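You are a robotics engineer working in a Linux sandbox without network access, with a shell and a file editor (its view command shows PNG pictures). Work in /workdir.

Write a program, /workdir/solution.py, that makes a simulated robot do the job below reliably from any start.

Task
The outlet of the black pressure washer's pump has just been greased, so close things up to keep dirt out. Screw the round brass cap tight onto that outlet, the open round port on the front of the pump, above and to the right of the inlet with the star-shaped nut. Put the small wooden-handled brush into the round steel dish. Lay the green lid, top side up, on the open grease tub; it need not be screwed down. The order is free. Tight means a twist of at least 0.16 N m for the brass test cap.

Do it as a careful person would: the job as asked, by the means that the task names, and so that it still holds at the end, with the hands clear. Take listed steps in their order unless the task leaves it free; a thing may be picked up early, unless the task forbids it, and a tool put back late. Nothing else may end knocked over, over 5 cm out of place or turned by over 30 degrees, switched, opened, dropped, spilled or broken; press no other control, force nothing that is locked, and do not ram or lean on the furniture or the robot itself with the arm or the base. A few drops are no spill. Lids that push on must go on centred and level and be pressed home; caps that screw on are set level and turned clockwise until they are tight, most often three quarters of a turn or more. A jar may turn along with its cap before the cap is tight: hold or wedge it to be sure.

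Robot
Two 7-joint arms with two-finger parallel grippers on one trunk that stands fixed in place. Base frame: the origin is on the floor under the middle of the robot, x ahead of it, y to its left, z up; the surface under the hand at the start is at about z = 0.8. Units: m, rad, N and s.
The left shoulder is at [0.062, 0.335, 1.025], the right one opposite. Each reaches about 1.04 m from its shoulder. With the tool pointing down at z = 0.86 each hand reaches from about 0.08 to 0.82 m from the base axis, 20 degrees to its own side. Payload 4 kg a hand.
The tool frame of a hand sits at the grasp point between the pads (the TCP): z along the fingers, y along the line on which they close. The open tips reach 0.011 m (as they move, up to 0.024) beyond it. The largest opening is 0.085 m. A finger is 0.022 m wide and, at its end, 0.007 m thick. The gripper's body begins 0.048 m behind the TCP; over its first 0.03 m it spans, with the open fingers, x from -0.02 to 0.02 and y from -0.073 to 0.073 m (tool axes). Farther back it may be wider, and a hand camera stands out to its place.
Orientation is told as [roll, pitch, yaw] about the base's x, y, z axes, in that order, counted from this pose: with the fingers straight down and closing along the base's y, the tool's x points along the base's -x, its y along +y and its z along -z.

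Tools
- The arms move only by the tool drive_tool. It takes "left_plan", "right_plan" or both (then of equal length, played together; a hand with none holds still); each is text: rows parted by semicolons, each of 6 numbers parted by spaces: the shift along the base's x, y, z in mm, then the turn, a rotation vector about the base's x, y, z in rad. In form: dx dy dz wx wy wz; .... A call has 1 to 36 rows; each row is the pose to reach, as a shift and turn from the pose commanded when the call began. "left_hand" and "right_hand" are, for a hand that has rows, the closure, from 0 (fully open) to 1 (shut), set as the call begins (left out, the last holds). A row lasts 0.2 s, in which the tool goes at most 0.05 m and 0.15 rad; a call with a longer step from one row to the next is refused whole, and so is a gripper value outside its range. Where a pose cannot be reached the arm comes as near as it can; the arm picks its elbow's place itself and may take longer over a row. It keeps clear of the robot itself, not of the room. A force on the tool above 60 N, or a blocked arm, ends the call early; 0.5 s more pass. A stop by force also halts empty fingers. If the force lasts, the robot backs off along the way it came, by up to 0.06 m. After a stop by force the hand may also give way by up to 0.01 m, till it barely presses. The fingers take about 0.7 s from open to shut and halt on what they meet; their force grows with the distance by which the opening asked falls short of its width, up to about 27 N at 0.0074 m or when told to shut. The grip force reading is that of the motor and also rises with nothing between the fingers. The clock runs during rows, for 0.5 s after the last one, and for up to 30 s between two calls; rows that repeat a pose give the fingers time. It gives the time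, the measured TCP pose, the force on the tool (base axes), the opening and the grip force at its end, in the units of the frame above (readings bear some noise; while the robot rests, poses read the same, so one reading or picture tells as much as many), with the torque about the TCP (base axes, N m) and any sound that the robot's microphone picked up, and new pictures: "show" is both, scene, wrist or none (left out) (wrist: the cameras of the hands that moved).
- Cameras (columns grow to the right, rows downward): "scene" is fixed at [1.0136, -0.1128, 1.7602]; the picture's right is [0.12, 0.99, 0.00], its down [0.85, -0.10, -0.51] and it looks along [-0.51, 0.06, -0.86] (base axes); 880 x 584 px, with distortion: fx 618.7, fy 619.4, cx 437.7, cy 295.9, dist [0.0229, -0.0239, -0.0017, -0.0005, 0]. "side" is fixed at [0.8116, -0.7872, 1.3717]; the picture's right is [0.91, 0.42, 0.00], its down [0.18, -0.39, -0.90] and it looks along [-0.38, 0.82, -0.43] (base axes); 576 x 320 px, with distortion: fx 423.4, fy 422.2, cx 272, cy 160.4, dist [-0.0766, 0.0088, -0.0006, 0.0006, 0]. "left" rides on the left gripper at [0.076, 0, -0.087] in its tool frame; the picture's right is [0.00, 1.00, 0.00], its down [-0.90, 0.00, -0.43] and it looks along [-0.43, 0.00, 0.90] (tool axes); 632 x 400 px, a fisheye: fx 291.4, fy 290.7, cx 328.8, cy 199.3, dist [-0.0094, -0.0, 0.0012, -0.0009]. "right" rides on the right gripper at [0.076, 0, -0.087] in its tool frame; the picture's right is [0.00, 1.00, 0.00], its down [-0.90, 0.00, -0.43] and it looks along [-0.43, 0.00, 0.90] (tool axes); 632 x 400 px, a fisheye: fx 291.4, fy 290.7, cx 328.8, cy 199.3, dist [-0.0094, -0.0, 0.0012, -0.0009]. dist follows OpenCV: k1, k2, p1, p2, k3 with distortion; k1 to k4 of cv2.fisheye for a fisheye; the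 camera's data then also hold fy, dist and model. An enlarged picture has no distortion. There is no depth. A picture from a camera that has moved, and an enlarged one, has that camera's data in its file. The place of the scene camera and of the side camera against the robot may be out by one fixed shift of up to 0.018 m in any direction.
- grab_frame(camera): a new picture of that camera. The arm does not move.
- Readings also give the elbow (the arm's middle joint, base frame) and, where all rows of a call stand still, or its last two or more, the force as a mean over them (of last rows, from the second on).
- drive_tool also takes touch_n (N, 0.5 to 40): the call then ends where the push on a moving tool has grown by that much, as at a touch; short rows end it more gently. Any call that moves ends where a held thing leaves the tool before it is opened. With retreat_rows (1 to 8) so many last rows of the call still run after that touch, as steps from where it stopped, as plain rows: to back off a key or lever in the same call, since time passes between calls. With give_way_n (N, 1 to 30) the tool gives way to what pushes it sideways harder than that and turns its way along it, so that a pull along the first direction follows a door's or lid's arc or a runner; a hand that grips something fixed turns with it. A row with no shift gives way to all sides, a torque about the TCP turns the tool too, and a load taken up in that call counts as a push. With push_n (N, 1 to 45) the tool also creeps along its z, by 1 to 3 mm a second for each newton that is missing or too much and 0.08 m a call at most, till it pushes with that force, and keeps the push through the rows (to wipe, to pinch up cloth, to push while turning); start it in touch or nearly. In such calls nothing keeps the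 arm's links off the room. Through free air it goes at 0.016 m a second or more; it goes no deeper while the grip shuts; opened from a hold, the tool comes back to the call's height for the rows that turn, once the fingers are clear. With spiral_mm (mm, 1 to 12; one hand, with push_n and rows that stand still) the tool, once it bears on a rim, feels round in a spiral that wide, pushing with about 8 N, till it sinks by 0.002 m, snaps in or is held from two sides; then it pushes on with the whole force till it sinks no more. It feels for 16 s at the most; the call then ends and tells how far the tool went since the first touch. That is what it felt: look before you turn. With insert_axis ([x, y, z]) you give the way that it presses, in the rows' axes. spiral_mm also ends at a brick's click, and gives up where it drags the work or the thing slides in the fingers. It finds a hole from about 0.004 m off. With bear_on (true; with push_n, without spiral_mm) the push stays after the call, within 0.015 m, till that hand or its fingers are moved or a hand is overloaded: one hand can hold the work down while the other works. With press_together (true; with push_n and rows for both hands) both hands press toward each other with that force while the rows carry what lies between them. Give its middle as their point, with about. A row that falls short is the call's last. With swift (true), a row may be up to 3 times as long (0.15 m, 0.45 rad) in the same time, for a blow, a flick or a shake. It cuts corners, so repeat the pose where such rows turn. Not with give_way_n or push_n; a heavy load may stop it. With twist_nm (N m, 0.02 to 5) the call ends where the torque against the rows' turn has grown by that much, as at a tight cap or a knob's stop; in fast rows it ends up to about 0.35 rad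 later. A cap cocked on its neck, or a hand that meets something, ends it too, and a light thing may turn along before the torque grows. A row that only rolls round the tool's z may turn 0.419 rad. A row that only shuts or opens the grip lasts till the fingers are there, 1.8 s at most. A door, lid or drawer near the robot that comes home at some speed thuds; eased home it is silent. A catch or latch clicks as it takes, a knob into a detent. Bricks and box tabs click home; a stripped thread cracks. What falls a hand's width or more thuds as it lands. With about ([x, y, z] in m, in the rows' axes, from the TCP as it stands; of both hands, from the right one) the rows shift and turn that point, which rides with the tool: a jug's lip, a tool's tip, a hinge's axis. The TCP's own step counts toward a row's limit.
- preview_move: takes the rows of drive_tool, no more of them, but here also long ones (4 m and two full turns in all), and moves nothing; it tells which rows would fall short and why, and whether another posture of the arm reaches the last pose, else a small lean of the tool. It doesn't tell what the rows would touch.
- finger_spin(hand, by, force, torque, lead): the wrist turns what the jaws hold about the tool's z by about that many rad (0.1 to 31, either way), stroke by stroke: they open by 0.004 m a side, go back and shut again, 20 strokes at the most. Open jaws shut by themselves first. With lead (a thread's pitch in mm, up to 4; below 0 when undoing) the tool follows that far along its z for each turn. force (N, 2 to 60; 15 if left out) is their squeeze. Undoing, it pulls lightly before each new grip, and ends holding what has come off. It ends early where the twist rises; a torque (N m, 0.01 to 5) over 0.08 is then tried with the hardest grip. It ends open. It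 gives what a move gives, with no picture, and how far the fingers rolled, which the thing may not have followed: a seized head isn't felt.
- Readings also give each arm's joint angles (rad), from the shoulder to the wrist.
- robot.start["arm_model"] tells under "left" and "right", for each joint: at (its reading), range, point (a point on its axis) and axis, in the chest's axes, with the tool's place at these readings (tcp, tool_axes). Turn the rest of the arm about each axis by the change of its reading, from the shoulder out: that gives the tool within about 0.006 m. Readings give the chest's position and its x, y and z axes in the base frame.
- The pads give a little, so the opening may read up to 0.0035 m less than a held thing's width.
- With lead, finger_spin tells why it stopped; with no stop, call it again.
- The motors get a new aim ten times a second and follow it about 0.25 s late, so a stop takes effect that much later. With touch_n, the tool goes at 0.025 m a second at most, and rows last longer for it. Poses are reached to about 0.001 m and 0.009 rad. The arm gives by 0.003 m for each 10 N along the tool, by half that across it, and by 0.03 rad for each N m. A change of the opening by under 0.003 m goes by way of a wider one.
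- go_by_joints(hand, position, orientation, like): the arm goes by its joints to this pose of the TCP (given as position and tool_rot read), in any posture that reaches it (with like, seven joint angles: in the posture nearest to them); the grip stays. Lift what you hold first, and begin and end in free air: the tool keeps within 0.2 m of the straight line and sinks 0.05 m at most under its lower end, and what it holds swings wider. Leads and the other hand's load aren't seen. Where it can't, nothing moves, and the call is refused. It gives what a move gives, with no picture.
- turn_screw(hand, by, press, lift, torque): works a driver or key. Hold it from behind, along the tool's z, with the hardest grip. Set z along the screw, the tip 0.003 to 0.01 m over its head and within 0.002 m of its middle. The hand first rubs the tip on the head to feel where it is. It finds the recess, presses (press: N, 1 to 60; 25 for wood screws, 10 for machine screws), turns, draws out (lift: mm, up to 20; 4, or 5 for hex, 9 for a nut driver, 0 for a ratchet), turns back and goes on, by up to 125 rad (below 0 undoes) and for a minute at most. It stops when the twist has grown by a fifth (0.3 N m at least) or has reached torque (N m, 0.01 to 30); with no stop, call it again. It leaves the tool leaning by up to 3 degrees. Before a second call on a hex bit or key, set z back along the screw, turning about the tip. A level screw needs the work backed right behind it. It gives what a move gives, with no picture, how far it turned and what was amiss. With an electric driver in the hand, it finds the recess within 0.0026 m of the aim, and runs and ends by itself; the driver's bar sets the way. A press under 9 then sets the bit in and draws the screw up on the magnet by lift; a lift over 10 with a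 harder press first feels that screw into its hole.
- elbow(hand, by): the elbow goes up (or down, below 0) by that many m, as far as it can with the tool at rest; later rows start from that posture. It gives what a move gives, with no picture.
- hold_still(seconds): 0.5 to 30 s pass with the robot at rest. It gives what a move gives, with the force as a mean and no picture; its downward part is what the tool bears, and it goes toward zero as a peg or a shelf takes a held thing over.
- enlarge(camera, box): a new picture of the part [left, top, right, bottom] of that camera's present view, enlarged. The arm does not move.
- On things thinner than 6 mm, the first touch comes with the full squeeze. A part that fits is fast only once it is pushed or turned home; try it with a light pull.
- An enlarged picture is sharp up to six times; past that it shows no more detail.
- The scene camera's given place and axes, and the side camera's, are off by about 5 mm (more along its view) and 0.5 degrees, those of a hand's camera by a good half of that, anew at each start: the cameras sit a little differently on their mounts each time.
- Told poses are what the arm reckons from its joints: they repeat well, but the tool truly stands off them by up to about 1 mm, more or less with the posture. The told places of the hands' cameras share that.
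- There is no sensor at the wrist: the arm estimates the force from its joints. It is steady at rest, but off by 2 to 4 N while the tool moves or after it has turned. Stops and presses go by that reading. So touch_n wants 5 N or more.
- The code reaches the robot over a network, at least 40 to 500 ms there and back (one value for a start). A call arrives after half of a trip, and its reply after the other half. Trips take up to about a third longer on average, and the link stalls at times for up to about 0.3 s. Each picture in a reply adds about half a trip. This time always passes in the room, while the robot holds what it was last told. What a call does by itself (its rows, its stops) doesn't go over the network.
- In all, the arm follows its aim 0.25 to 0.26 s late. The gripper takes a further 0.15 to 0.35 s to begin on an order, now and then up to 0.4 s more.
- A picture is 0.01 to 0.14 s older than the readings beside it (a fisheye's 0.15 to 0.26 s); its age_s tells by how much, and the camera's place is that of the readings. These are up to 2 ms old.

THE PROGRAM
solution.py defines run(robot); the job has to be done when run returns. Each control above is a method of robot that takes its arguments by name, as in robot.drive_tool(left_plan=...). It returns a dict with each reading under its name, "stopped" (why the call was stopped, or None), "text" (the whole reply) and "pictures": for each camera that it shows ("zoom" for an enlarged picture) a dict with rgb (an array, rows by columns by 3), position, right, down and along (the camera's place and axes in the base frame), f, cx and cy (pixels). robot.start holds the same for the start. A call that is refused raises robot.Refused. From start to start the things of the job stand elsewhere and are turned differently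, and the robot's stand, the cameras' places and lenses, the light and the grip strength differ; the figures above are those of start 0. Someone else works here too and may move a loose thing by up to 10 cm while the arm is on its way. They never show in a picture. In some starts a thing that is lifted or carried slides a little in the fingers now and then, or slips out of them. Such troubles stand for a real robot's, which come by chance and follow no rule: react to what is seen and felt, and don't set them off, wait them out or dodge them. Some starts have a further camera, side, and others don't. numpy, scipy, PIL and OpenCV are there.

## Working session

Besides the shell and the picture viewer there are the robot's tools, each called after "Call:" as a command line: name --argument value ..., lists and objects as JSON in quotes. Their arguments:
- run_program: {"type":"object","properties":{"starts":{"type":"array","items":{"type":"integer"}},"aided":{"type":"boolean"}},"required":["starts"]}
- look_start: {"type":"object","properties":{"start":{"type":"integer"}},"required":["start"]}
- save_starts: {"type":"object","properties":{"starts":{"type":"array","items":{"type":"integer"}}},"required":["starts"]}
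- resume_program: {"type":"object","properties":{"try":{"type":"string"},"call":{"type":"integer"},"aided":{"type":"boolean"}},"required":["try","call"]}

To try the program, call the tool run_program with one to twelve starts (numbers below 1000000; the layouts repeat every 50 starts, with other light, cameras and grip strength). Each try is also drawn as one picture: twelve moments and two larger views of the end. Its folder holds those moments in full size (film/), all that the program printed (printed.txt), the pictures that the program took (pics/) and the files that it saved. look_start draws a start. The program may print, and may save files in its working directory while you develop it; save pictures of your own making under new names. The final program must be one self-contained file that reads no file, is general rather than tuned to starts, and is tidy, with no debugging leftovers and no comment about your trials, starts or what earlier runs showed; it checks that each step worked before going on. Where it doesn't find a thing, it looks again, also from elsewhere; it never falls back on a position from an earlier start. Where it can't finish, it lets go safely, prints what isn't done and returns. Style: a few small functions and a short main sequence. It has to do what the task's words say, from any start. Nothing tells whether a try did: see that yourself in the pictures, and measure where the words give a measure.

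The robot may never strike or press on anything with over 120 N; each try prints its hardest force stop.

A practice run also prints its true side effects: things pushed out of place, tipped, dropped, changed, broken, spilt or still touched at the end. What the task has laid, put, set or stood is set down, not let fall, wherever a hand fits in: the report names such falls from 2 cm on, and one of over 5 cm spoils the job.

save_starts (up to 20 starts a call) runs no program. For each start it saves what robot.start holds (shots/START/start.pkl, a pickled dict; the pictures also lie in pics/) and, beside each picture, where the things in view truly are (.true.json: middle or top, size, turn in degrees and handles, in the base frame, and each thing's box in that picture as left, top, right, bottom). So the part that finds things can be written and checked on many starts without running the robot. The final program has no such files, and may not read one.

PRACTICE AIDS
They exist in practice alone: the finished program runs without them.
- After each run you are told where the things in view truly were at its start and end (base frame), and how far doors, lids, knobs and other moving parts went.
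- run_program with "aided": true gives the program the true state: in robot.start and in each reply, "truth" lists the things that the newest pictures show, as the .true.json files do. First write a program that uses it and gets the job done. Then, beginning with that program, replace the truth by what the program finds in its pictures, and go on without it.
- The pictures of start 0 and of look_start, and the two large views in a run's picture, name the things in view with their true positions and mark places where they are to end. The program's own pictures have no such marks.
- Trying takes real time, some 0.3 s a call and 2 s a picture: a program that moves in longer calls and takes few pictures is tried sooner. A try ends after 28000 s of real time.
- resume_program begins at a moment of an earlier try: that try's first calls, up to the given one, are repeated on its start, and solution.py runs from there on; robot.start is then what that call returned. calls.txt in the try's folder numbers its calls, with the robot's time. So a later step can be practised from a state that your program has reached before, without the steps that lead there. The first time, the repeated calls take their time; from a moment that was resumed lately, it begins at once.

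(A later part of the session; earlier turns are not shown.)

View /workdir/runs/017_start3/film.png

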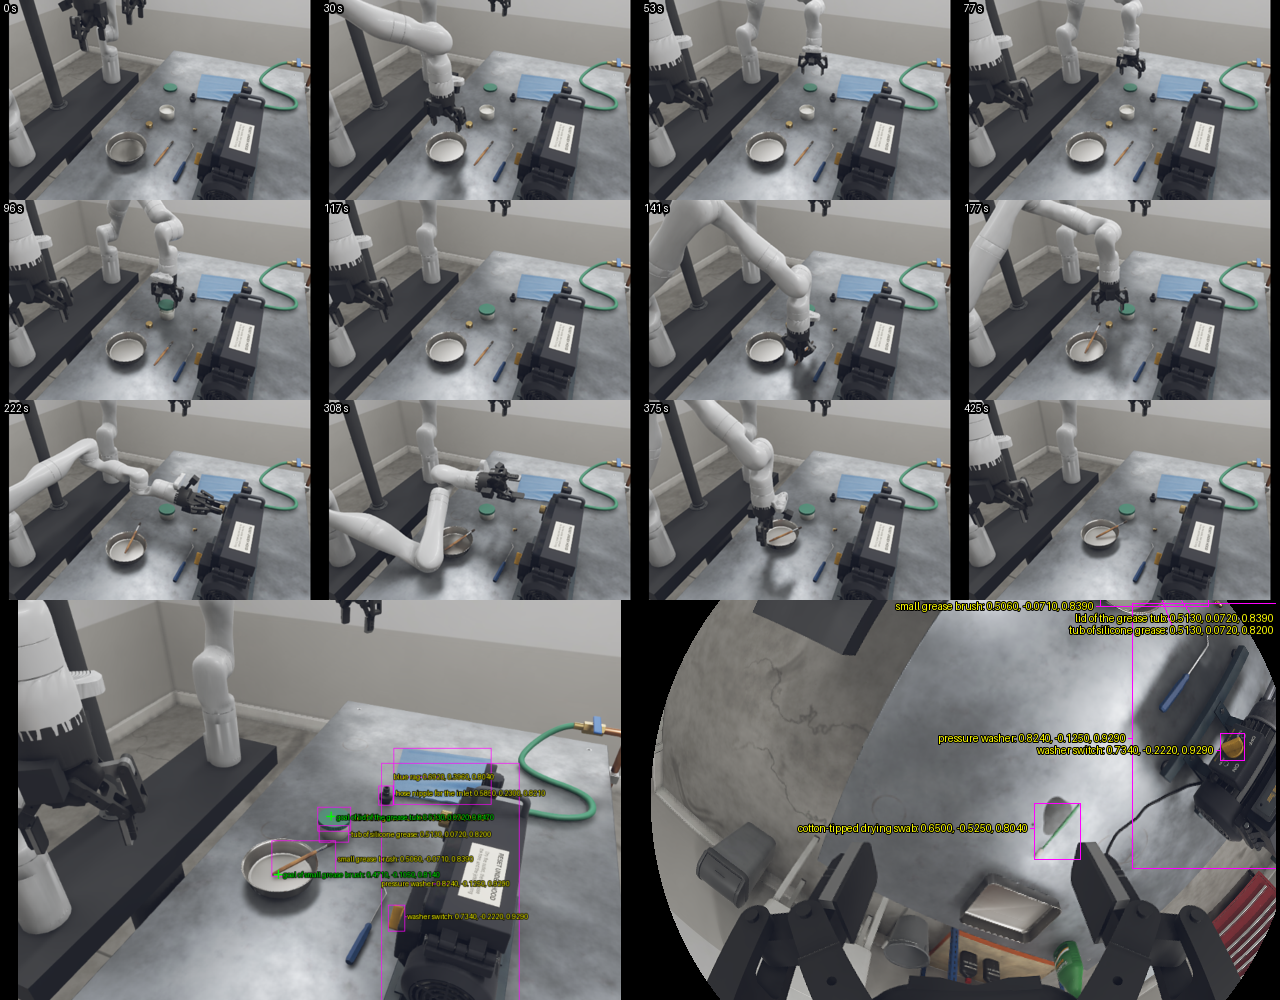

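```bash
cd /workdir && wc -l dev/p*.py && cat dev/mk.sh && cat dev/p1_vision.py
```

```text
  212 dev/p1_vision.py
  143 dev/p2_arm.py
  378 dev/p3_job.py
  733 total
#!/bin/sh
# mk.sh [extra dev files]: builds solution.py
cd /workdir/dev; cat p1_vision.py p2_arm.py p3_job.py "$@" > ../solution.py; python -m pyflakes ../solution.py 2>/dev/null; python -m py_compile ../solution.py
"""Lay the lid on the grease tub, put the brush into the dish and screw the cap onto the pump's outlet.

Things are found by matching models of their outlines and colours to the pictures. Each chore begins by
looking whether it is done, and begins again when a thing has been moved or has slipped.
"""
from collections import namedtuple
from contextlib import suppress

import cv2
import numpy as np
from scipy import ndimage
from scipy.spatial.transform import Rotation

X, Y, Z = np.eye(3)
BENCH = 0.80
Pose = namedtuple("Pose", "centre axis score")


def unit(v):
    return v / (np.linalg.norm(v, axis=-1, keepdims=True) + 1e-12)


def distance(a, b):
    return np.linalg.norm(a - b)


# ---- Shapes: curves of 24 points, with z along the thing's axis and x toward the camera.

def arc(radius, height=0.0, span=np.pi):
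    t = np.linspace(-span, span, 24) * 23 / 24
    return np.c_[radius * np.cos(t), radius * np.sin(t), np.full(24, height)]


def flanks(radius, start, end, end_radius=None):
    return [np.linspace([0, side * radius, start], [0, side * (end_radius or radius), end], 24) for side in (-1, 1)]


def leaning(height, degrees, ways):
    """Resting poses (height over the bench, axis) with the axis tilted in so many directions."""
    tilt = np.radians(degrees)
    return [(height, np.array([np.sin(tilt) * np.cos(a), np.sin(tilt) * np.sin(a), np.cos(tilt)]))
            for a in np.arange(ways) * 2 * np.pi / ways]


# size: scale of its details; view: half the width of a close-up; inside, outside: where its colour is and is not;
# outline: its edges; rests: how it can lie; underside: its edges seen from the other end, if it can turn over.
Shape = namedtuple("Shape", "size view colour inside outside outline rests underside", defaults=[None])
CAP_FLANKS = flanks(0.0149, -0.008, 0.007)
SHAPES = dict(
    lid=Shape(0.035, 0.08, "green", [arc(0.012, 0.0055), arc(0.028, 0.0055)], [arc(0.05)],
              [arc(0.0354, 0.0055), arc(0.0354, 0.0055), arc(0.036, -0.0055, 0.9)],
              [(0.0055, Z), (0.039, Z), *leaning(0.029, 45, 8)]),
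    tub=Shape(0.033, 0.065, "pale", [arc(0.02, -0.005), arc(0.0322)], [], [arc(0.033), arc(0.0313)], [(0.04, Z)]),
    dish=Shape(0.05, 0.105, "grey", [arc(0.05, -0.03)], [], [arc(0.075), arc(0.0711), arc(0.0645, -0.03)],
               [(0.042, Z)]),
    cap=Shape(0.015, 0.05, "brass", [arc(0.015, 0, 1.1), arc(0.0145, 0.008, 1.5)], [arc(0.028)],
              [arc(0.0132, 0.0095), arc(0.0132, 0.0095), arc(0.0151, 0.0077), arc(0.0151, -0.0088, 1.2), *CAP_FLANKS],
              [(0.0095, Z), (0.0095, -Z), *leaning(0.015, 90, 12)],
              [arc(0.0141, 0.0095), arc(0.0115, 0.0095), arc(0.0115, 0.0095), arc(0.0151, -0.0077, 1.2), *CAP_FLANKS]),
    brush=Shape(0.02, 0.095, "wood", flanks(0.001, -0.066, 0.026),
                [*flanks(0.01, -0.06, 0.03), *flanks(0.001, 0.031, 0.05)],
                [*flanks(0.0028, -0.068, -0.05, 0.0041), *flanks(0.0041, -0.05, -0.02), *flanks(0.0041, -0.02, 0.01),
                 *flanks(0.004, 0.01, 0.028, 0.0034), arc(0.0036, 0.0287, 1.0), arc(0.0036, 0.053, 1.0)],
                [*leaning(0.0045, 90, 40), *leaning(0.033, 90, 40)]),
    gauge=Shape(0.022, 0.06, "pale", [arc(0.009), arc(0.016)], [], [arc(0.0217)],
                [(height, -X) for height in (0.232, 0.224, 0.228, 0.236, 0.24)]),
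    outlet=Shape(0.011, 0.028, "grey", [arc(0.01)], [],
                 [arc(0.011), arc(0.011), arc(0.0087), arc(0.0115, -0.001, 2.0), arc(0.0082, -0.0006)], []),
)
SEEN = 0.25  # least agreement of a close-up with a shape


# ---- Pictures

def project(pic, points):
    view = np.array([pic["right"], pic["down"], pic["along"]])
    x, y, z = np.moveaxis(((points - pic["position"]) @ view.T).astype(np.float32), -1, 0)
    k = np.float32(pic.get("dist", np.zeros(5)))
    r = np.hypot(x, y) + 1e-9
    if pic.get("model") == "fisheye":
        t = np.arctan2(r, z)
        t2 = t * t
        scale = t * (1 + t2 * (k[0] + t2 * (k[1] + t2 * (k[2] + t2 * k[3])))) / r
    else:
        t = r / np.maximum(z, 1e-3)
        t2 = np.minimum(t * t, 1)
        scale = t * (1 + t2 * (k[0] + t2 * k[1])) / r
    return np.stack([pic["f"] * x * scale + pic["cx"], pic.get("fy", pic["f"]) * y * scale + pic["cy"]], -1)


def lookup(image, pixels):
    return cv2.remap(image, pixels.astype(np.float32), None, cv2.INTER_LINEAR)


def pixels_per_metre(pic, point):
    return pic["f"] / distance(point, pic["position"])


def white_point(rgb):
    rgb = rgb.reshape(-1, 3).astype(np.float32)
    grey = rgb[(rgb.min(1) > 40) & (rgb.max(1) < 250) & (rgb.max(1) < 1.3 * rgb.min(1))]
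    return np.median(grey / grey.mean(1, keepdims=True), 0) if len(grey) else np.ones(3)


def analysed(pic, white):
    """The picture with its colour masks and its edges (strength up to 1, direction as a doubled angle)."""
    rgb = np.minimum(pic["rgb"] / white, 255 / white.max()).astype(np.float32)
    gy, gx = np.gradient(cv2.GaussianBlur(np.sqrt(rgb + 10), (0, 0), 1.0), axis=(0, 1))
    power = (gx * gx + gy * gy).sum(-1)
    edges = np.dstack([(gx * gx - gy * gy).sum(-1), (2 * gx * gy).sum(-1)])
    r, g, b = np.moveaxis(cv2.GaussianBlur(rgb, (0, 0), 0.8), -1, 0)
    green, warm = np.minimum(g - r, 2.5 * (g - b)) / (g + 20), (r - b) / (r + b + 20)
    masks = dict(green=green > 0.06, brass=(warm > 0.12) & (g > 0.7 * r), wood=(warm > 0.12) & (g < 0.85 * r),
                 pale=(green < 0.06) & (abs(warm) < 0.15) & (g > 70), grey=(green < 0.06) & (abs(warm) < 0.2))
    return dict(pic, edges=edges / (power + 8 * np.median(power) + 0.003)[..., None],
                **{colour: mask.astype(np.float32) for colour, mask in masks.items()})


def blurred(pic, point, blur):
    return dict(pic, edges=cv2.GaussianBlur(pic["edges"], (0, 0), max(0.6, blur * pixels_per_metre(pic, point))))


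def agreement(pic, shape, centres, axes):
    """How well a picture shows the shape's outline and colour at each of the poses, up to 1."""
    curves = np.concatenate([*shape.outline, *shape.inside, *shape.outside])
    sight = pic["position"] - centres
    if shape.underside:
        over = ((sight * axes).sum(-1) < 0)[:, None]
        curves = np.where(over[..., None], np.concatenate([*shape.underside, *shape.inside, *shape.outside]), curves)
        axes = np.where(over, -axes, axes)
    side = unit(np.cross(axes, sight))
    frames = np.stack([np.cross(side, axes), side, np.broadcast_to(axes, side.shape)], 1)
    pixels = project(pic, centres[:, None] + curves @ frames)
    outline, inside, outside = np.split(pixels, 24 * np.cumsum([len(shape.outline), len(shape.inside)]), 1)
    dx, dy = unit(np.gradient(outline.reshape(-1, 24, 2), axis=1)).reshape(len(centres), -1, 2).transpose(2, 0, 1)
    edges = lookup(pic["edges"], outline)
    along = (edges[..., 0] * (dy * dy - dx * dx) - edges[..., 1] * 2 * dx * dy).mean(1)
    colour = lookup(pic[shape.colour], inside).mean(1)
    if shape.outside:
        colour *= 1 - lookup(pic[shape.colour], outside).mean(1)
    return along * (0.05 + 0.95 * colour)


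def fit(pictures, name, seeds, reach, tilt=0.0):
    """The pose near one of the seeds (centre, axis) that the pictures show best, by differential evolution."""
    shape, rng = SHAPES[name], np.random.default_rng(0)
    spread = np.r_[np.broadcast_to(reach, 3), tilt, tilt, tilt]
    poses = rng.choice(np.reshape(seeds, (-1, 6)), 30000) + rng.uniform(-spread, spread, (30000, 6))

    def rate(poses):
        poses[:, 3:] = unit(poses[:, 3:])
        return np.concatenate([np.mean([agreement(pic, shape, part[:, :3], part[:, 3:]) for pic in soft], 0)
                               for part in np.array_split(poses, 1 + len(poses) // 3000)])

    for blur in shape.size / np.geomspace(12, 200 if len(pictures) == 1 else 80, 8):
        soft = [blurred(pic, poses[:, :3].mean(0), blur) for pic in pictures]
        scores = rate(poses)
        keep = np.argsort(scores)[-300:]
        poses, scores = poses[keep], scores[keep]
        for _ in range(8):
            a, b = rng.choice(poses, (2, 300))
            lead = rng.choice(poses[np.argsort(scores)[-45:]], 300)
            jitter = rng.normal(0, blur / 4, poses.shape) * (spread > 0) / np.repeat([1, shape.size], 3)
            trials = poses + rng.uniform(0, 1, (300, 1)) * (lead - poses) + 0.5 * (a - b) + jitter
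            better = (new := rate(trials)) > scores
            poses[better], scores[better] = trials[better], new[better]
    i = scores.argmax()
    return Pose(poses[i, :3], poses[i, 3:], scores[i])


def resting(name, place):
    """The ways in which a thing may lie at a place on the bench, as seeds for a fit."""
    return [(np.r_[place[:2], BENCH + height], axis) for height, axis in SHAPES[name].rests]


def bench_grid(xs, ys, step):
    x, y = np.mgrid[xs[0]:xs[1]:step, ys[0]:ys[1]:step]
    return np.dstack([x, y, np.full_like(x, BENCH)])


def likely_places(pictures, name, xs=(0.2, 0.85), ys=(-0.7, 0.7)):
    """The three places on the bench where wide pictures show the thing best, the likeliest first."""
    shape = SHAPES[name]
    step = shape.size / 7
    cells = bench_grid(xs, ys, step)
    votes, views = 0, 0.5
    for pic in pictures:
        pic, best = blurred(pic, cells.mean((0, 1)), step / 2), np.zeros(cells.shape[:2])
        coloured = cv2.dilate(pic[shape.colour], np.ones((3, 3)))
        for height, axis in shape.rests:
            centres = cells + height * Z
            pixels, ahead = project(pic, centres), (centres - pic["position"]) @ pic["along"] > 0.15
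            hits = np.argwhere(ahead * lookup(coloured, pixels) > 0.5)
            for k in range(0, len(hits), 5000):
                i, j = hits[k:k + 5000].T
                best[i, j] = np.maximum(best[i, j], agreement(pic, shape, centres[i, j], axis))
        votes = votes + ndimage.maximum_filter(best, round(0.026 / step))
        views = views + ahead * lookup(np.ones_like(coloured), pixels)
    votes = ndimage.gaussian_filter(votes / views, 0.005 / step)
    for _ in range(3):
        place = cells[np.unravel_index(votes.argmax(), votes.shape)]
        votes[np.linalg.norm(cells - place, axis=-1) < 0.05] = 0
        yield place


def clutter(pic, points, own_colour=None):
    """For a table of points, 1 where the picture shows an edge nearby, other than those of the given colour."""
    near = np.ones((1 + 2 * round(0.003 * pixels_per_metre(pic, points.mean((0, 1)))),) * 2)
    strong = np.float32(np.linalg.norm(pic["edges"], axis=-1) > 0.6)
    if own_colour:
        strong *= 1 - cv2.dilate(pic[own_colour], near)
    return 1 - lookup(1 - cv2.dilate(strong, near), project(pic, points))
```

```bash
cd /workdir && cat dev/p2_arm.py && cat dev/spy.py
```

```text
# ---- Arms

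class Setback(Exception):
    """A step did not work out, so the chore has to begin again with a fresh look."""


# Balls (x, y, z, radius; tool frame) that enclose the knuckles, the camera, the hand and the wrist.
HULL = np.array([[0, 0.045, -0.03, 0.028], [0, -0.045, -0.03, 0.028], [0.076, 0, -0.095, 0.035],
                 [0, 0, -0.1, 0.045], [0, 0, -0.2, 0.05], [0, 0, -0.3, 0.07]])
# Boxes (least and greatest corner, from the outlet) that enclose the washer's body, its pump and its gauge.
WASHER = np.array([[[-0.022, -0.325, -0.17], [0.16, -0.03, 0.095]], [[0, -0.03, -0.17], [0.16, 0.05, 0.095]],
                   [[0.04, 0.03, 0.02], [0.08, 0.08, 0.095]]])
GAUGE_TO_OUTLET = np.array([-0.051, -0.0535, -0.067])


def attitude(yaw, lean=0.0):
    """Tool axes: fingers down, turned by yaw, then leant about the closing line (above 0: camera side up)."""
    return Rotation.from_euler("ZY", [yaw, lean]).as_matrix() @ np.diag([-1.0, 1.0, -1.0])


class Arm:
    """One arm with its camera. p, R: the tool's place and axes; load, held: what it holds, and where in the tool."""

    def __init__(self, robot, side):
        self.robot, self.side, self.sign = robot, side, 1 if side == "left" else -1
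        self.shoulder = np.add(robot.start["chest position"], robot.start["arm_model"][side]["point"][1])
        self.home = np.array([0.42, 0.44 * self.sign, 1.15])
        self.read(robot.start)
        pic = robot.start["pictures"][side]
        self.lens = dict(pic, position=(pic["position"] - self.p) @ self.R,
                         **{key: pic[key] @ self.R for key in ("right", "down", "along")})
        self.white = white_point(pic["rgb"])
        self.camera_shift = np.zeros(3)
        self.washer = self.load = self.held = self.load_width = None

    def read(self, reply):
        self.p = np.array(reply[f"{self.side}_position"])
        self.R = Rotation.from_euler("xyz", reply[f"{self.side}_tool_rot"]).as_matrix() @ attitude(0)
        self.width, self.squeeze = reply[f"{self.side}_gripper_width"], reply[f"{self.side}_grip_force"]
        return reply.get("stopped")

    def bearing(self, p):
        return np.arctan2(p[1] - self.shoulder[1], p[0] - self.shoulder[0])

    def twist(self, p, R):
        """How far the wrist has to turn from its stop, where the camera is on the shoulder's side of the hand."""
        return self.sign * (np.arctan2(-R[0, 1], R[1, 1]) - self.bearing(p)) % (2 * np.pi)

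    def clearance(self, p, R):
        if self.washer is None:
            return np.inf
        balls = (p + HULL[:, :3] @ R.T)[:, None]
        gaps = np.linalg.norm(balls - np.clip(balls, self.washer[:, 0], self.washer[:, 1]), axis=-1)
        return (gaps.min(1) - HULL[:, 3]).min()

    def strain(self, p, R):
        """The cost of a tool pose; infinite if it is out of reach or touches the washer."""
        twist, gap = self.twist(p, R), self.clearance(p, R)
        if gap < 0 or not 0.35 < twist < 4.5 or not 0.27 < distance(p - 0.31 * R[:, 2], self.shoulder) < 0.725:
            return np.inf
        return 0.04 * (twist - 1.8) ** 2 + 2 * (1 + R[2, 2]) + 30 * max(0.0, 0.035 - gap)

    def way(self, p, R):
        """The shift and the turn to a pose; the turn goes the way round that keeps the wrist off its stop."""
        turn = Rotation.from_matrix(R @ self.R.T).as_rotvec()
        swing = self.sign * (self.twist(p, R) - self.twist(self.p, self.R)) + self.bearing(p) - self.bearing(self.p)
        if abs(turn[2]) > 1.5 and swing * turn[2] < 0:
            turn -= 2 * np.pi * unit(turn)
        return p - self.p, turn

    def drive(self, shift=0 * Z, turn=0 * Z, step=0.03, closure=None, **options):
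        """Shift and turn evenly, then settle. Gives the reason if the move was stopped."""
        n = min(34, 1 + int(max(np.linalg.norm(shift) / step, np.linalg.norm(turn) / 0.13)))
        rows = np.outer(np.minimum(np.arange(1, n + 3) / n, 1), np.r_[1000 * shift, turn])
        options[f"{self.side}_plan"] = "; ".join(" ".join(f"{v:.4f}" for v in row) for row in rows)
        if closure is not None:
            options[f"{self.side}_hand"] = closure
        stopped = self.read(self.robot.drive_tool(**options))
        if self.load and (self.width < self.load_width / 2 or self.squeeze < 4 or "left the tool" in str(stopped)):
            name, self.load = self.load, None
            raise Setback(f"the {name} slipped out of the fingers")
        return stopped

    def move(self, p, R=None, **options):
        """Go straight to a pose through free air."""
        R = self.R if R is None else R
        stopped = self.drive(*self.way(p, R), **options)
        if stopped or distance(self.p, p) > 0.006 or distance(self.R, R) > 0.08:
            raise Setback(f"the {self.side} hand did not get to {p.round(3)}: {stopped or 'out of reach'}")

    def travel(self, p, R, **options):
        """Go to a pose, drawing back from the washer where the straight way would pass too close to it."""
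        shift, turn = self.way(p, R)
        gaps = [self.clearance(self.p + t * shift, Rotation.from_rotvec(t * turn).as_matrix() @ self.R)
                for t in np.linspace(0, 1, 30)]
        if min(gaps) < min(0.03, gaps[0], gaps[-1]) - 0.005:
            clear = [self.washer[0, 0, 0] - 0.14, np.inf, np.inf]
            self.move(np.minimum(self.p, clear))
            self.move(np.minimum(p, clear), R)
        self.move(p, R, **options)

    def feel(self, p, force=6):
        """Go slowly toward p. True if something was touched on the way."""
        return bool(self.drive(p - self.p, step=0.002, touch_n=force))

    def lower(self, p):
        """Lower the load until it bears on something, which is expected at p. True if it does."""
        for _ in range(3):
            before = self.p[2]
            if not self.feel(p - 0.012 * Z):
                return False
            if self.p[2] < p[2] + 0.004 or self.p[2] > before - 0.002:
                break
        return True

    def set_fingers(self, closure):
        for _ in range(2):
            self.drive(closure=closure)

    def park(self):
        """Go up and aside, into a posture with room on all joints."""
        if distance(self.p, self.home) < 0.01:
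            return
        with suppress(Setback):
            if self.p[2] < 1.12:
                self.travel(self.home, attitude(self.sign))
        with suppress(self.robot.Refused):
            if self.p[2] > 1.05:
                self.read(self.robot.go_by_joints(hand=self.side, position=self.home.tolist(),
                                                  orientation=[0, 0, self.sign], like=[0, 0.3, 0, 1.3, 0, 1.55, 2.1]))

    def look(self, point=None, half=None):
        """The camera's whole picture, or a close-up of what lies within half of a point."""
        if point is None:
            pic = self.robot.grab_frame(camera=self.side)["pictures"][self.side]
        else:
            local = (point - self.p) @ self.R + self.camera_shift
            middle, radius = project(self.lens, local), half * pixels_per_metre(self.lens, local)
            box = np.clip([middle - radius, middle + radius], 0, self.lens["rgb"].shape[1::-1])
            pic = self.robot.enlarge(camera=self.side, box=box.astype(int).ravel().tolist())["pictures"]["zoom"]
        return analysed(dict(pic, position=pic["position"] - self.R @ self.camera_shift), self.white)

# ---------------------------------------------------------------- dev only
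import pickle, time, sys
NAMES={'lid of the grease tub':'lid','tub of silicone grease':'tub','steel parts dish':'dish','small grease brush':'brush','brass test cap':'cap','pressure washer':'washer'}
LOG=[]
def note(*a): LOG.append('%3d '%(SPY.n-1)+' '.join(str(x) for x in a))
class Spy:
    def __init__(s,robot):
        s._r=robot; s.start=robot.start; s.Refused=robot.Refused; s.log=[]; s.T={}; s.tag=''; s.n=0; s.hook=None; s._note('start',{},robot.start)
    def _note(s,name,kw,r):
        t={NAMES[x['name']]:x for x in r.get('truth',[]) if x['name'] in NAMES}
        s.T.update(t); f=sys._getframe(2); st=[]
        while f and f.f_code.co_name!='run': st.append(f.f_code.co_name); f=f.f_back
        s.tag='/'.join(x for x in st[::-1] if x not in('persist','drive','g','<listcomp>'))
        s.log.append(dict(n=s.n,call=name,tag=s.tag,kw={k:v for k,v in kw.items() if 'plan' not in k},truth=t,pics=list(r.get('pictures') or {}),**{k:v for k,v in r.items() if k not in('pictures','truth','arm_model')}))
        s.n+=1
        if r.get('stopped'): LOG.append('%3d stop %s: %s'%(s.n-1,s.tag,r['stopped'][:110]))
    def __getattr__(s,name):
        f=getattr(s._r,name)
        def g(**kw):
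            r=f(**kw); s._note(name,kw,r)
            return s.hook(name,kw,r) if s.hook else r
        return g
    def at(s,name):
        if name in('outlet','gauge'): return s.at('washer')+[-.074,.1235,.036]-(GAUGE_TO_OUTLET if name=='gauge' else 0)
        return np.array(s.T[name]['centre'])+[0,0,dict(tub=.02,dish=.021).get(name,0)]
_fit=fit
def fit(pictures,name,seeds,reach,tilt=0.0):
    p=_fit(pictures,name,seeds,reach,tilt)
    try: e=np.round((p.centre-SPY.at(name))*1000,1).tolist(); t=SPY.T.get(name,{}).get('tilt')
    except KeyError: e=t=None
    note('fit',sys._getframe(1).f_code.co_name,name,'%.2f'%p.score,p.centre.round(4).tolist(),'tilt %.1f'%np.degrees(np.arccos(np.clip(p.axis[2],-1,1))),'| err',e,'true tilt',t)
    return p
_print=print
def print(*a): note('PRINT',*a); _print(*a)
_run=run
def run(robot):
    global SPY
    SPY=Spy(robot); SPY.hook=globals().get('HOOK')
    try: _run(SPY)
    finally:
        pickle.dump(SPY.log,open('log.pkl','wb')); open('notes.txt','w').write('\n'.join(LOG)+'\n')
```

```bash
cd /workdir && cat dev/p3_job.py
```

```text
# ---- Finding things

YAWS = np.arange(24) * np.pi / 12
LEANS = (0.0, -0.44, 0.5)
# Further places to look from: of the left hand, of the right hand, and the lean of both.
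LOOKOUTS = [([0.42, 0.25, 1.05], [0.42, -0.1, 1.05], 0.0), ([0.45, 0.4, 1.0], [0.45, -0.2, 1.0], -0.5)]


def easiest(arm, poses, extra=lambda p, R: 0.0):
    """Of some tool poses (p, R), the one of least cost."""
    costs = [cost if np.isinf(cost := arm.strain(*pose)) else cost + extra(*pose) for pose in poses]
    if np.isinf(min(costs)):
        raise Setback(f"the {arm.side} hand has no room at {poses[0][0].round(2)}")
    return poses[np.argmin(costs)]


def close_ups(arm, name, point, count):
    """Pictures of a point on the bench from different sides, and the tool's axes at each."""
    half, pictures, sides = SHAPES[name].view, [], []
    attitudes = [attitude(yaw, lean) for yaw in YAWS for lean in LEANS]
    poses = [(point - R[:, 2] * max(half - 0.01, BENCH + 0.09 - point[2]), R) for R in attitudes]
    for _ in range(count):
        p, R = easiest(arm, poses, lambda p, R: sum(max(0, R[:, 0] @ old[:, 0] - 0.1) for old in sides))
        arm.travel(p, R, closure=0)
        pictures.append(arm.look(point, half))
        sides.append(arm.R)
    return pictures, sides


class Workshop:
    """The arms, and what has been seen so far."""

    def __init__(self, robot):
        self.robot = robot
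        self.arms = self.left, self.right = Arm(robot, "left"), Arm(robot, "right")
        self.whites = {camera: white_point(pic["rgb"]) for camera, pic in robot.start["pictures"].items()}
        pictures = [analysed(pic, self.whites[camera]) for camera, pic in robot.start["pictures"].items()]
        self.places = {name: next(likely_places(pictures, name)) for name in ("lid", "tub", "dish", "brush", "cap")}
        self.outlet, self.close_ups, self.tight = None, [], False

    def use(self, arm):
        """Get the other arm out of this one's way."""
        (self.left if arm is self.right else self.right).park()
        return arm

    def fixed_views(self):
        return [analysed(self.robot.grab_frame(camera=camera)["pictures"][camera], white)
                for camera, white in self.whites.items() if camera not in ("left", "right")]

    def guesses(self, name):
        """Places to look for a thing: where it was last, then what all cameras suggest, then views from elsewhere."""
        if name in self.places:
            yield self.places[name]
        for arm in self.arms:
            arm.park()
        fixed = self.fixed_views()
        yield from likely_places(fixed + [arm.look() for arm in self.arms], name)
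        for *places, lean in LOOKOUTS:
            pictures = list(fixed)
            for arm, place in zip(self.arms, np.array(places)):
                self.use(arm).travel(place, attitude(arm.bearing(place) + 0.6 * arm.sign, lean))
                pictures.append(arm.look())
            yield from likely_places(pictures, name)

    def find(self, name, favourite):
        """A thing's pose, and the arm that measured it: the favourite, unless the thing is too far for it."""
        for place in self.guesses(name):
            arm = min(self.arms, key=lambda arm: distance(arm.shoulder, place))
            arm = favourite if distance(favourite.shoulder[:2], place[:2]) < 0.69 else arm
            seeds = resting(name, place)
            with suppress(Setback):
                self.close_ups, _ = close_ups(self.use(arm), name, seeds[0][0], 2)
                pose = fit(self.close_ups, name, seeds, [0.025, 0.025, 0.008], 0.2 * (len(seeds) > 1))
                if pose.score > SEEN:
                    self.places[name] = pose.centre
                    return pose, arm
        self.places.pop(name, None)
        raise Setback(f"the {name} was not found")

    def calibrate(self, arm, name):
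        """Find how far a camera sits off its told place, by seeing a round thing from three sides."""
        for place in self.guesses(name):
            seed = resting(name, place)[0]
            with suppress(Setback):
                pictures, sides = close_ups(self.use(arm), name, seed[0], 3)
                poses = [fit([pic], name, [seed], [0.03, 0.03, 0.015]) for pic in pictures]
                model = np.vstack([np.c_[R, X, Y] for R in sides])
                offsets = np.concatenate([pose.centre - seed[0] for pose in poses])
                solution = np.linalg.lstsq(model, offsets, rcond=None)[0]
                if min(pose.score for pose in poses) > SEEN and abs(model @ solution - offsets).max() < 0.003:
                    arm.camera_shift += solution[:3]
                    self.places[name] = seed[0] + [*solution[3:], 0]
                    return
        raise Setback(f"the {name} was not found")

    def find_washer(self):
        """Place the washer and its outlet roughly, by the dial of its gauge."""
        arm, pictures = self.use(self.right), []
        arm.park()
        for y in (-0.15, 0.0, -0.08, 0.1):
            arm.travel(np.array([0.45, y, 1.1]), attitude(-0.1, -1.05))
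            pictures.append(arm.look())
            for place in likely_places(pictures, "gauge", (0.62, 1.05), (-0.35, 0.3)) if pictures[1:] else []:
                rough = fit(pictures, "gauge", resting("gauge", place), [0.03, 0.02, 0.004])
                gauge = fit([arm.look(rough.centre, 0.06)], "gauge", [rough[:2]], [0.03, 0.015, 0.015])
                if gauge.score > 2 * SEEN:
                    self.outlet = gauge.centre + GAUGE_TO_OUTLET
                    self.left.washer = self.right.washer = self.outlet + WASHER
                    return
        raise Setback("the pump was not found")

    def clear_spot(self, arm):
        """A bare place on the bench before the washer, which both arms reach."""
        cells = bench_grid(self.outlet[0] + [-0.45, -0.1], (-0.35, 0.35), 0.005)
        pictures = self.fixed_views() + [other.look() for other in self.arms if other is not arm]
        busy = ndimage.gaussian_filter(np.mean([clutter(pic, cells) for pic in pictures], 0), 10)
        busy += sum(np.linalg.norm((cells - place)[..., :2], axis=-1) < 0.13
                    for name, place in self.places.items() if name in ("tub", "dish"))
        busy += 0.2 * np.linalg.norm(cells - arm.p, axis=-1)
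        allowed = (abs(cells[..., 0] - self.outlet[0] + 0.27) < 0.08) & (abs(cells[..., 1]) < 0.16)
        return cells[allowed][busy[allowed].argmin()]


# ---- Picking up and setting down

# closure: of the fingers before the grasp; depth: of the thing's middle beyond the TCP; tips: reach of the
# shut fingers beyond the TCP; radius, half: of the thing as a cylinder; slope: of its axis from upright, at rest.
Grip = namedtuple("Grip", "closure depth tips radius half slope")
GRIPS = dict(lid=Grip(0.0, 0.0125, 0.016, 0.036, 0.0055, 0.0),
             cap=Grip(0.42, 0.018, 0.0237, 0.015, 0.0095, 0.0),
             brush=Grip(0.68, 0.0215, 0.0237, 0.0045, 0.07, np.pi / 2))
TIPPING = (-0.44, 0.87)  # the leans that keep the hand and its camera off the bench
CARRY = BENCH + 0.085


def lean_for(axis, slope=0.0):
    """The lean of the tool at which an axis, given in the tool's frame, slopes that much from upright."""
    upright = np.arctan2(axis[0], -axis[2])
    return upright - np.sign(upright) * slope


def grasp_cost(shop, name, pose, p, R):
    """Prefer grasps with bare bench under the fingers, from which the thing can be set the right way up."""
    grip = GRIPS[name]
    inner = 0.0425 * (1 - grip.closure)
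    x, y, z = np.mgrid[-0.014:0.015:0.007, inner:inner + 0.017:0.004, -0.02:0.021:0.02].reshape(3, -1)
    fingers = p + np.array([np.c_[x, y, z], np.c_[x, -y, z]]) @ R.T
    blocked = np.min([clutter(pic, fingers, SHAPES[name].colour) for pic in shop.close_ups], 0).mean()
    axis = pose.axis @ R
    best = attitude(0, np.clip(lean_for(axis, grip.slope), *TIPPING)) @ axis
    return 12 * blocked + abs(np.arccos(np.clip(best[2], -1, 1)) - grip.slope)


def pick(shop, arm, name, pose):
    """Take a thing from above, after a last look whether it is still there, and lift it."""
    grip, yaws, poses = GRIPS[name], YAWS, []
    if abs(pose.axis[2]) < 0.95:
        yaws = np.arctan2(pose.axis[1], pose.axis[0]) + np.arange(0, 2 * np.pi, np.pi / (2 if name == "cap" else 1))
    for R in (attitude(yaw, lean) for yaw in yaws for lean in LEANS):
        p = pose.centre - grip.depth * R[:, 2]
        p[2] = max(p[2], BENCH + 0.002 - grip.tips * R[2, 2] + 0.011 * abs(R[2, 0]))
        poses.append((p, R))
    p, R = easiest(arm, poses, lambda p, R: grasp_cost(shop, name, pose, p, R))
    shop.use(arm).travel(np.r_[p[:2], max(CARRY, p[2] + 0.04)], R, closure=grip.closure)
    if arm.feel(p):
        raise Setback(f"the fingers touched something on their way to the {name}")
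    now = fit([arm.look(pose.centre, SHAPES[name].view)], name, [pose[:2]], [0.005, 0.005, 0.001])
    if now.score < SEEN or distance(now.centre, pose.centre) > 0.006:
        raise Setback(f"the {name} has been moved")
    arm.set_fingers(1)
    if arm.width < grip.radius:
        raise Setback(f"the fingers missed the {name}")
    arm.load, arm.load_width = name, arm.width
    arm.held = Pose((pose.centre - arm.p) @ arm.R * [1, 0, 1], pose.axis @ arm.R, pose.score)
    del shop.places[name]
    arm.move(np.r_[p[:2], max(CARRY, p[2] + 0.04)], step=0.02)


def look_at_load(arm):
    """Measure where the held thing sits in the fingers now."""
    centre, axis = arm.p + arm.R @ arm.held.centre, arm.R @ arm.held.axis
    seeds = [(centre + slide * arm.R[:, 2], axis) for slide in np.arange(-0.04, 0.011, 0.005)]
    pose = fit([arm.look(centre, 0.8 * SHAPES[arm.load].view)], arm.load, seeds, 0.005, 0.2)
    if pose.score < SEEN:
        raise Setback(f"the {arm.load} is not seen in the fingers")
    arm.held = Pose((pose.centre - arm.p) @ arm.R, pose.axis @ arm.R, pose.score)


def pose_for(arm, centre, lean):
    """The easiest tool pose of that lean that brings the held thing's middle to a point."""
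    attitudes = [attitude(yaw, lean) for yaw in YAWS]
    poses = [(centre - R @ arm.held.centre, R) for R in attitudes]
    return easiest(arm, poses, lambda p, R: 0.1 * distance(R, arm.R))


def release(shop, arm):
    shop.places[arm.load] = arm.p + arm.R @ arm.held.centre
    closure, arm.load = GRIPS[arm.load].closure, None
    arm.set_fingers(closure)


def set_down(shop, arm):
    """Set the held thing on a bare part of the bench, tipped toward the right way up."""
    grip = GRIPS[arm.load]
    lean = np.clip(lean_for(arm.held.axis, grip.slope), *TIPPING)
    up = abs((attitude(0, lean) @ arm.held.axis)[2])
    height = grip.half * up + grip.radius * np.sqrt(max(0, 1 - up * up))
    p, R = pose_for(arm, shop.clear_spot(arm) + height * Z, lean)
    arm.travel(p + 0.06 * Z, R)
    arm.lower(p)
    release(shop, arm)
    arm.move(arm.p + 0.07 * Z)


def fetch(shop, name, pose, finder, owner):
    """Get a thing into its owner's hand, fit for use. False if it first had to be set down elsewhere."""
    pick(shop, finder, name, pose)
    if finder is owner and abs(np.arccos(-owner.held.axis[2]) - GRIPS[name].slope) < 0.35:
        return True
    set_down(shop, finder)
    return False


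# ---- The chores. Each gives True if it finds its work done; otherwise it takes the work a stage further.

LID_SEAT = BENCH + 0.0385  # height of the lid's middle when its skirt is down over the tub's rim
FACING = attitude(np.pi, np.pi / 2)  # the fingers point at the outlet, with the camera above them


def measure_below(shop, arm, name):
    """With a thing in the hand, go beside its destination and measure that once more."""
    place = shop.places[name]
    attitudes = [attitude(yaw) for yaw in YAWS]
    poses = [(np.r_[place[:2], CARRY] - 0.065 * R[:, 0], R) for R in attitudes]
    arm.travel(*easiest(arm, poses, lambda p, R: 0.1 * distance(R, arm.R) + 2 * distance(p, arm.p)))
    pose = fit([arm.look(place, SHAPES[name].view)], name, resting(name, place), [0.02, 0.02, 0.002])
    if pose.score < SEEN:
        raise Setback(f"the {name} has been moved")
    shop.places[name] = pose.centre
    return pose.centre


def cover_tub(shop):
    lid, finder = shop.find("lid", shop.left)
    covers = distance(lid.centre[:2], shop.places.get("tub", lid.centre)[:2]) < 0.025
    if abs(lid.centre[2] - LID_SEAT) < 0.003 and lid.axis[2] > 0.997:
        return True
    if not fetch(shop, "lid", lid, finder, shop.left):
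        return False
    arm = shop.left
    seat = np.r_[measure_below(shop, arm, "tub")[:2], LID_SEAT]
    for height in (0.025, 0.013):
        look_at_load(arm)
        R = attitude(np.arctan2(-arm.R[0, 1], arm.R[1, 1]), lean_for(arm.held.axis))
        arm.move(seat + height * Z - R @ arm.held.centre, R)
    arm.lower(seat - R @ arm.held.centre)
    release(shop, arm)
    arm.move(arm.p + 0.06 * Z)
    return False


def stow_brush(shop):
    brush, finder = shop.find("brush", shop.right)
    dish, arm = shop.find("dish", shop.right) if False else (None, shop.right)
    if distance(brush.centre[:2], shop.places["dish"][:2]) < 0.025 and brush.centre[2] < BENCH + 0.04:
        return True
    if not fetch(shop, "brush", brush, finder, arm):
        return False
    middle = np.r_[measure_below(shop, arm, "dish")[:2], BENCH + 0.031]
    R = attitude(np.arctan2(-arm.R[0, 1], arm.R[1, 1]), lean_for(arm.held.axis, np.radians(103)))
    p = middle - 0.009 * (R @ arm.held.axis) * [1, 1, 0] - R @ arm.held.centre
    arm.move(p + 0.04 * Z, R)
    arm.lower(p)
    release(shop, arm)
    arm.move(arm.p + 0.06 * Z)
    return False


def look_at_outlet(shop):
    """The pose of the cap if it sits on the outlet; otherwise None, and the outlet is measured."""
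    arm = shop.use(shop.right)
    for offset in ([-0.05, 0, 0], [-0.08, 0.02, 0], [-0.06, -0.02, -0.02]):
        arm.travel(shop.outlet + offset, FACING, closure=0)
        pictures = [arm.look(shop.outlet, 0.04)]
        cap, outlet = (fit(pictures, name, [(shop.outlet, -X)], 0.015) for name in ("cap", "outlet"))
        if cap.score > SEEN:
            return cap
        if outlet.score > SEEN:
            shop.outlet, shop.tight = outlet.centre, False
            return None
    raise Setback("the outlet was not found")


def start_thread(shop, arm):
    """Set the held cap on the outlet and turn it until it withstands a light pull."""
    arm.travel(shop.outlet - 0.046 * X, FACING)
    for _ in range(3):
        look_at_load(arm)
        R = attitude(np.pi, np.pi / 2 + lean_for(arm.held.axis))
        arm.move(shop.outlet - 0.014 * X - R @ arm.held.centre, R, step=0.01)
        arm.drive(push_n=10, spiral_mm=4, insert_axis=X.tolist())
        arm.drive(turn=2 * X, push_n=10, about=(arm.R @ arm.held.centre).tolist())
        if arm.feel(arm.p - 0.012 * X, force=18):
            release(shop, arm)
            arm.move(arm.p - 0.04 * X)
            return
        arm.move(arm.p - 0.015 * X)
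        arm.move(shop.outlet - 0.046 * X, FACING)
    raise Setback("the cap did not take the thread")


def tighten(shop, arm, cap):
    arm.set_fingers(GRIPS["cap"].closure)
    arm.move(np.r_[cap.centre[0] - GRIPS["cap"].depth, shop.outlet[1:]], FACING, step=0.01)
    for _ in range(3):
        stopped = arm.read(shop.robot.finger_spin(hand=arm.side, by=20, force=15, torque=0.3, lead=1.5))
        if stopped:
            shop.tight = "torque" in stopped
            break
    arm.move(arm.p - 0.04 * X, closure=GRIPS["cap"].closure)


def cap_outlet(shop):
    arm, cap = shop.right, look_at_outlet(shop)
    if cap and shop.tight and cap.centre[0] > shop.outlet[0]:
        return True
    if cap:
        tighten(shop, arm, cap)
    elif fetch(shop, "cap", *shop.find("cap", arm), arm):
        start_thread(shop, arm)
    return False


# ---- Main sequence

def recover(shop):
    """Set down what is still held, and lift the hands off their work."""
    for arm in shop.arms:
        with suppress(Setback, shop.robot.Refused):
            if arm.load:
                set_down(shop, arm)
        if not arm.load and distance(arm.p, arm.home) > 0.01:
            arm.drive(-0.05 * arm.R[:, 2])
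            arm.set_fingers(0)


def persist(shop, chore):
    """Work at a chore until it is seen to be done, or the attempts are used up."""
    for _ in range(10):
        try:
            if chore(shop):
                return True
        except (Setback, shop.robot.Refused) as setback:
            print(f"{chore.__name__}: {setback}")
            recover(shop)
    return False


def get_ready(shop):
    if shop.outlet is None:
        shop.find_washer()
    shop.calibrate(shop.right, "dish")
    shop.calibrate(shop.left, "lid")
    return True


def run(robot):
    shop = Workshop(robot)
    done = dict.fromkeys([cover_tub, stow_brush, cap_outlet], False)
    if persist(shop, get_ready):
        for chore in [*done, *done]:
            done[chore] = persist(shop, chore)
    for arm in shop.arms:
        arm.park()
    undone = [chore.__name__ for chore in done if not done[chore]]
    print(f"Not done: {', '.join(undone)}" if undone else "All done.")
```

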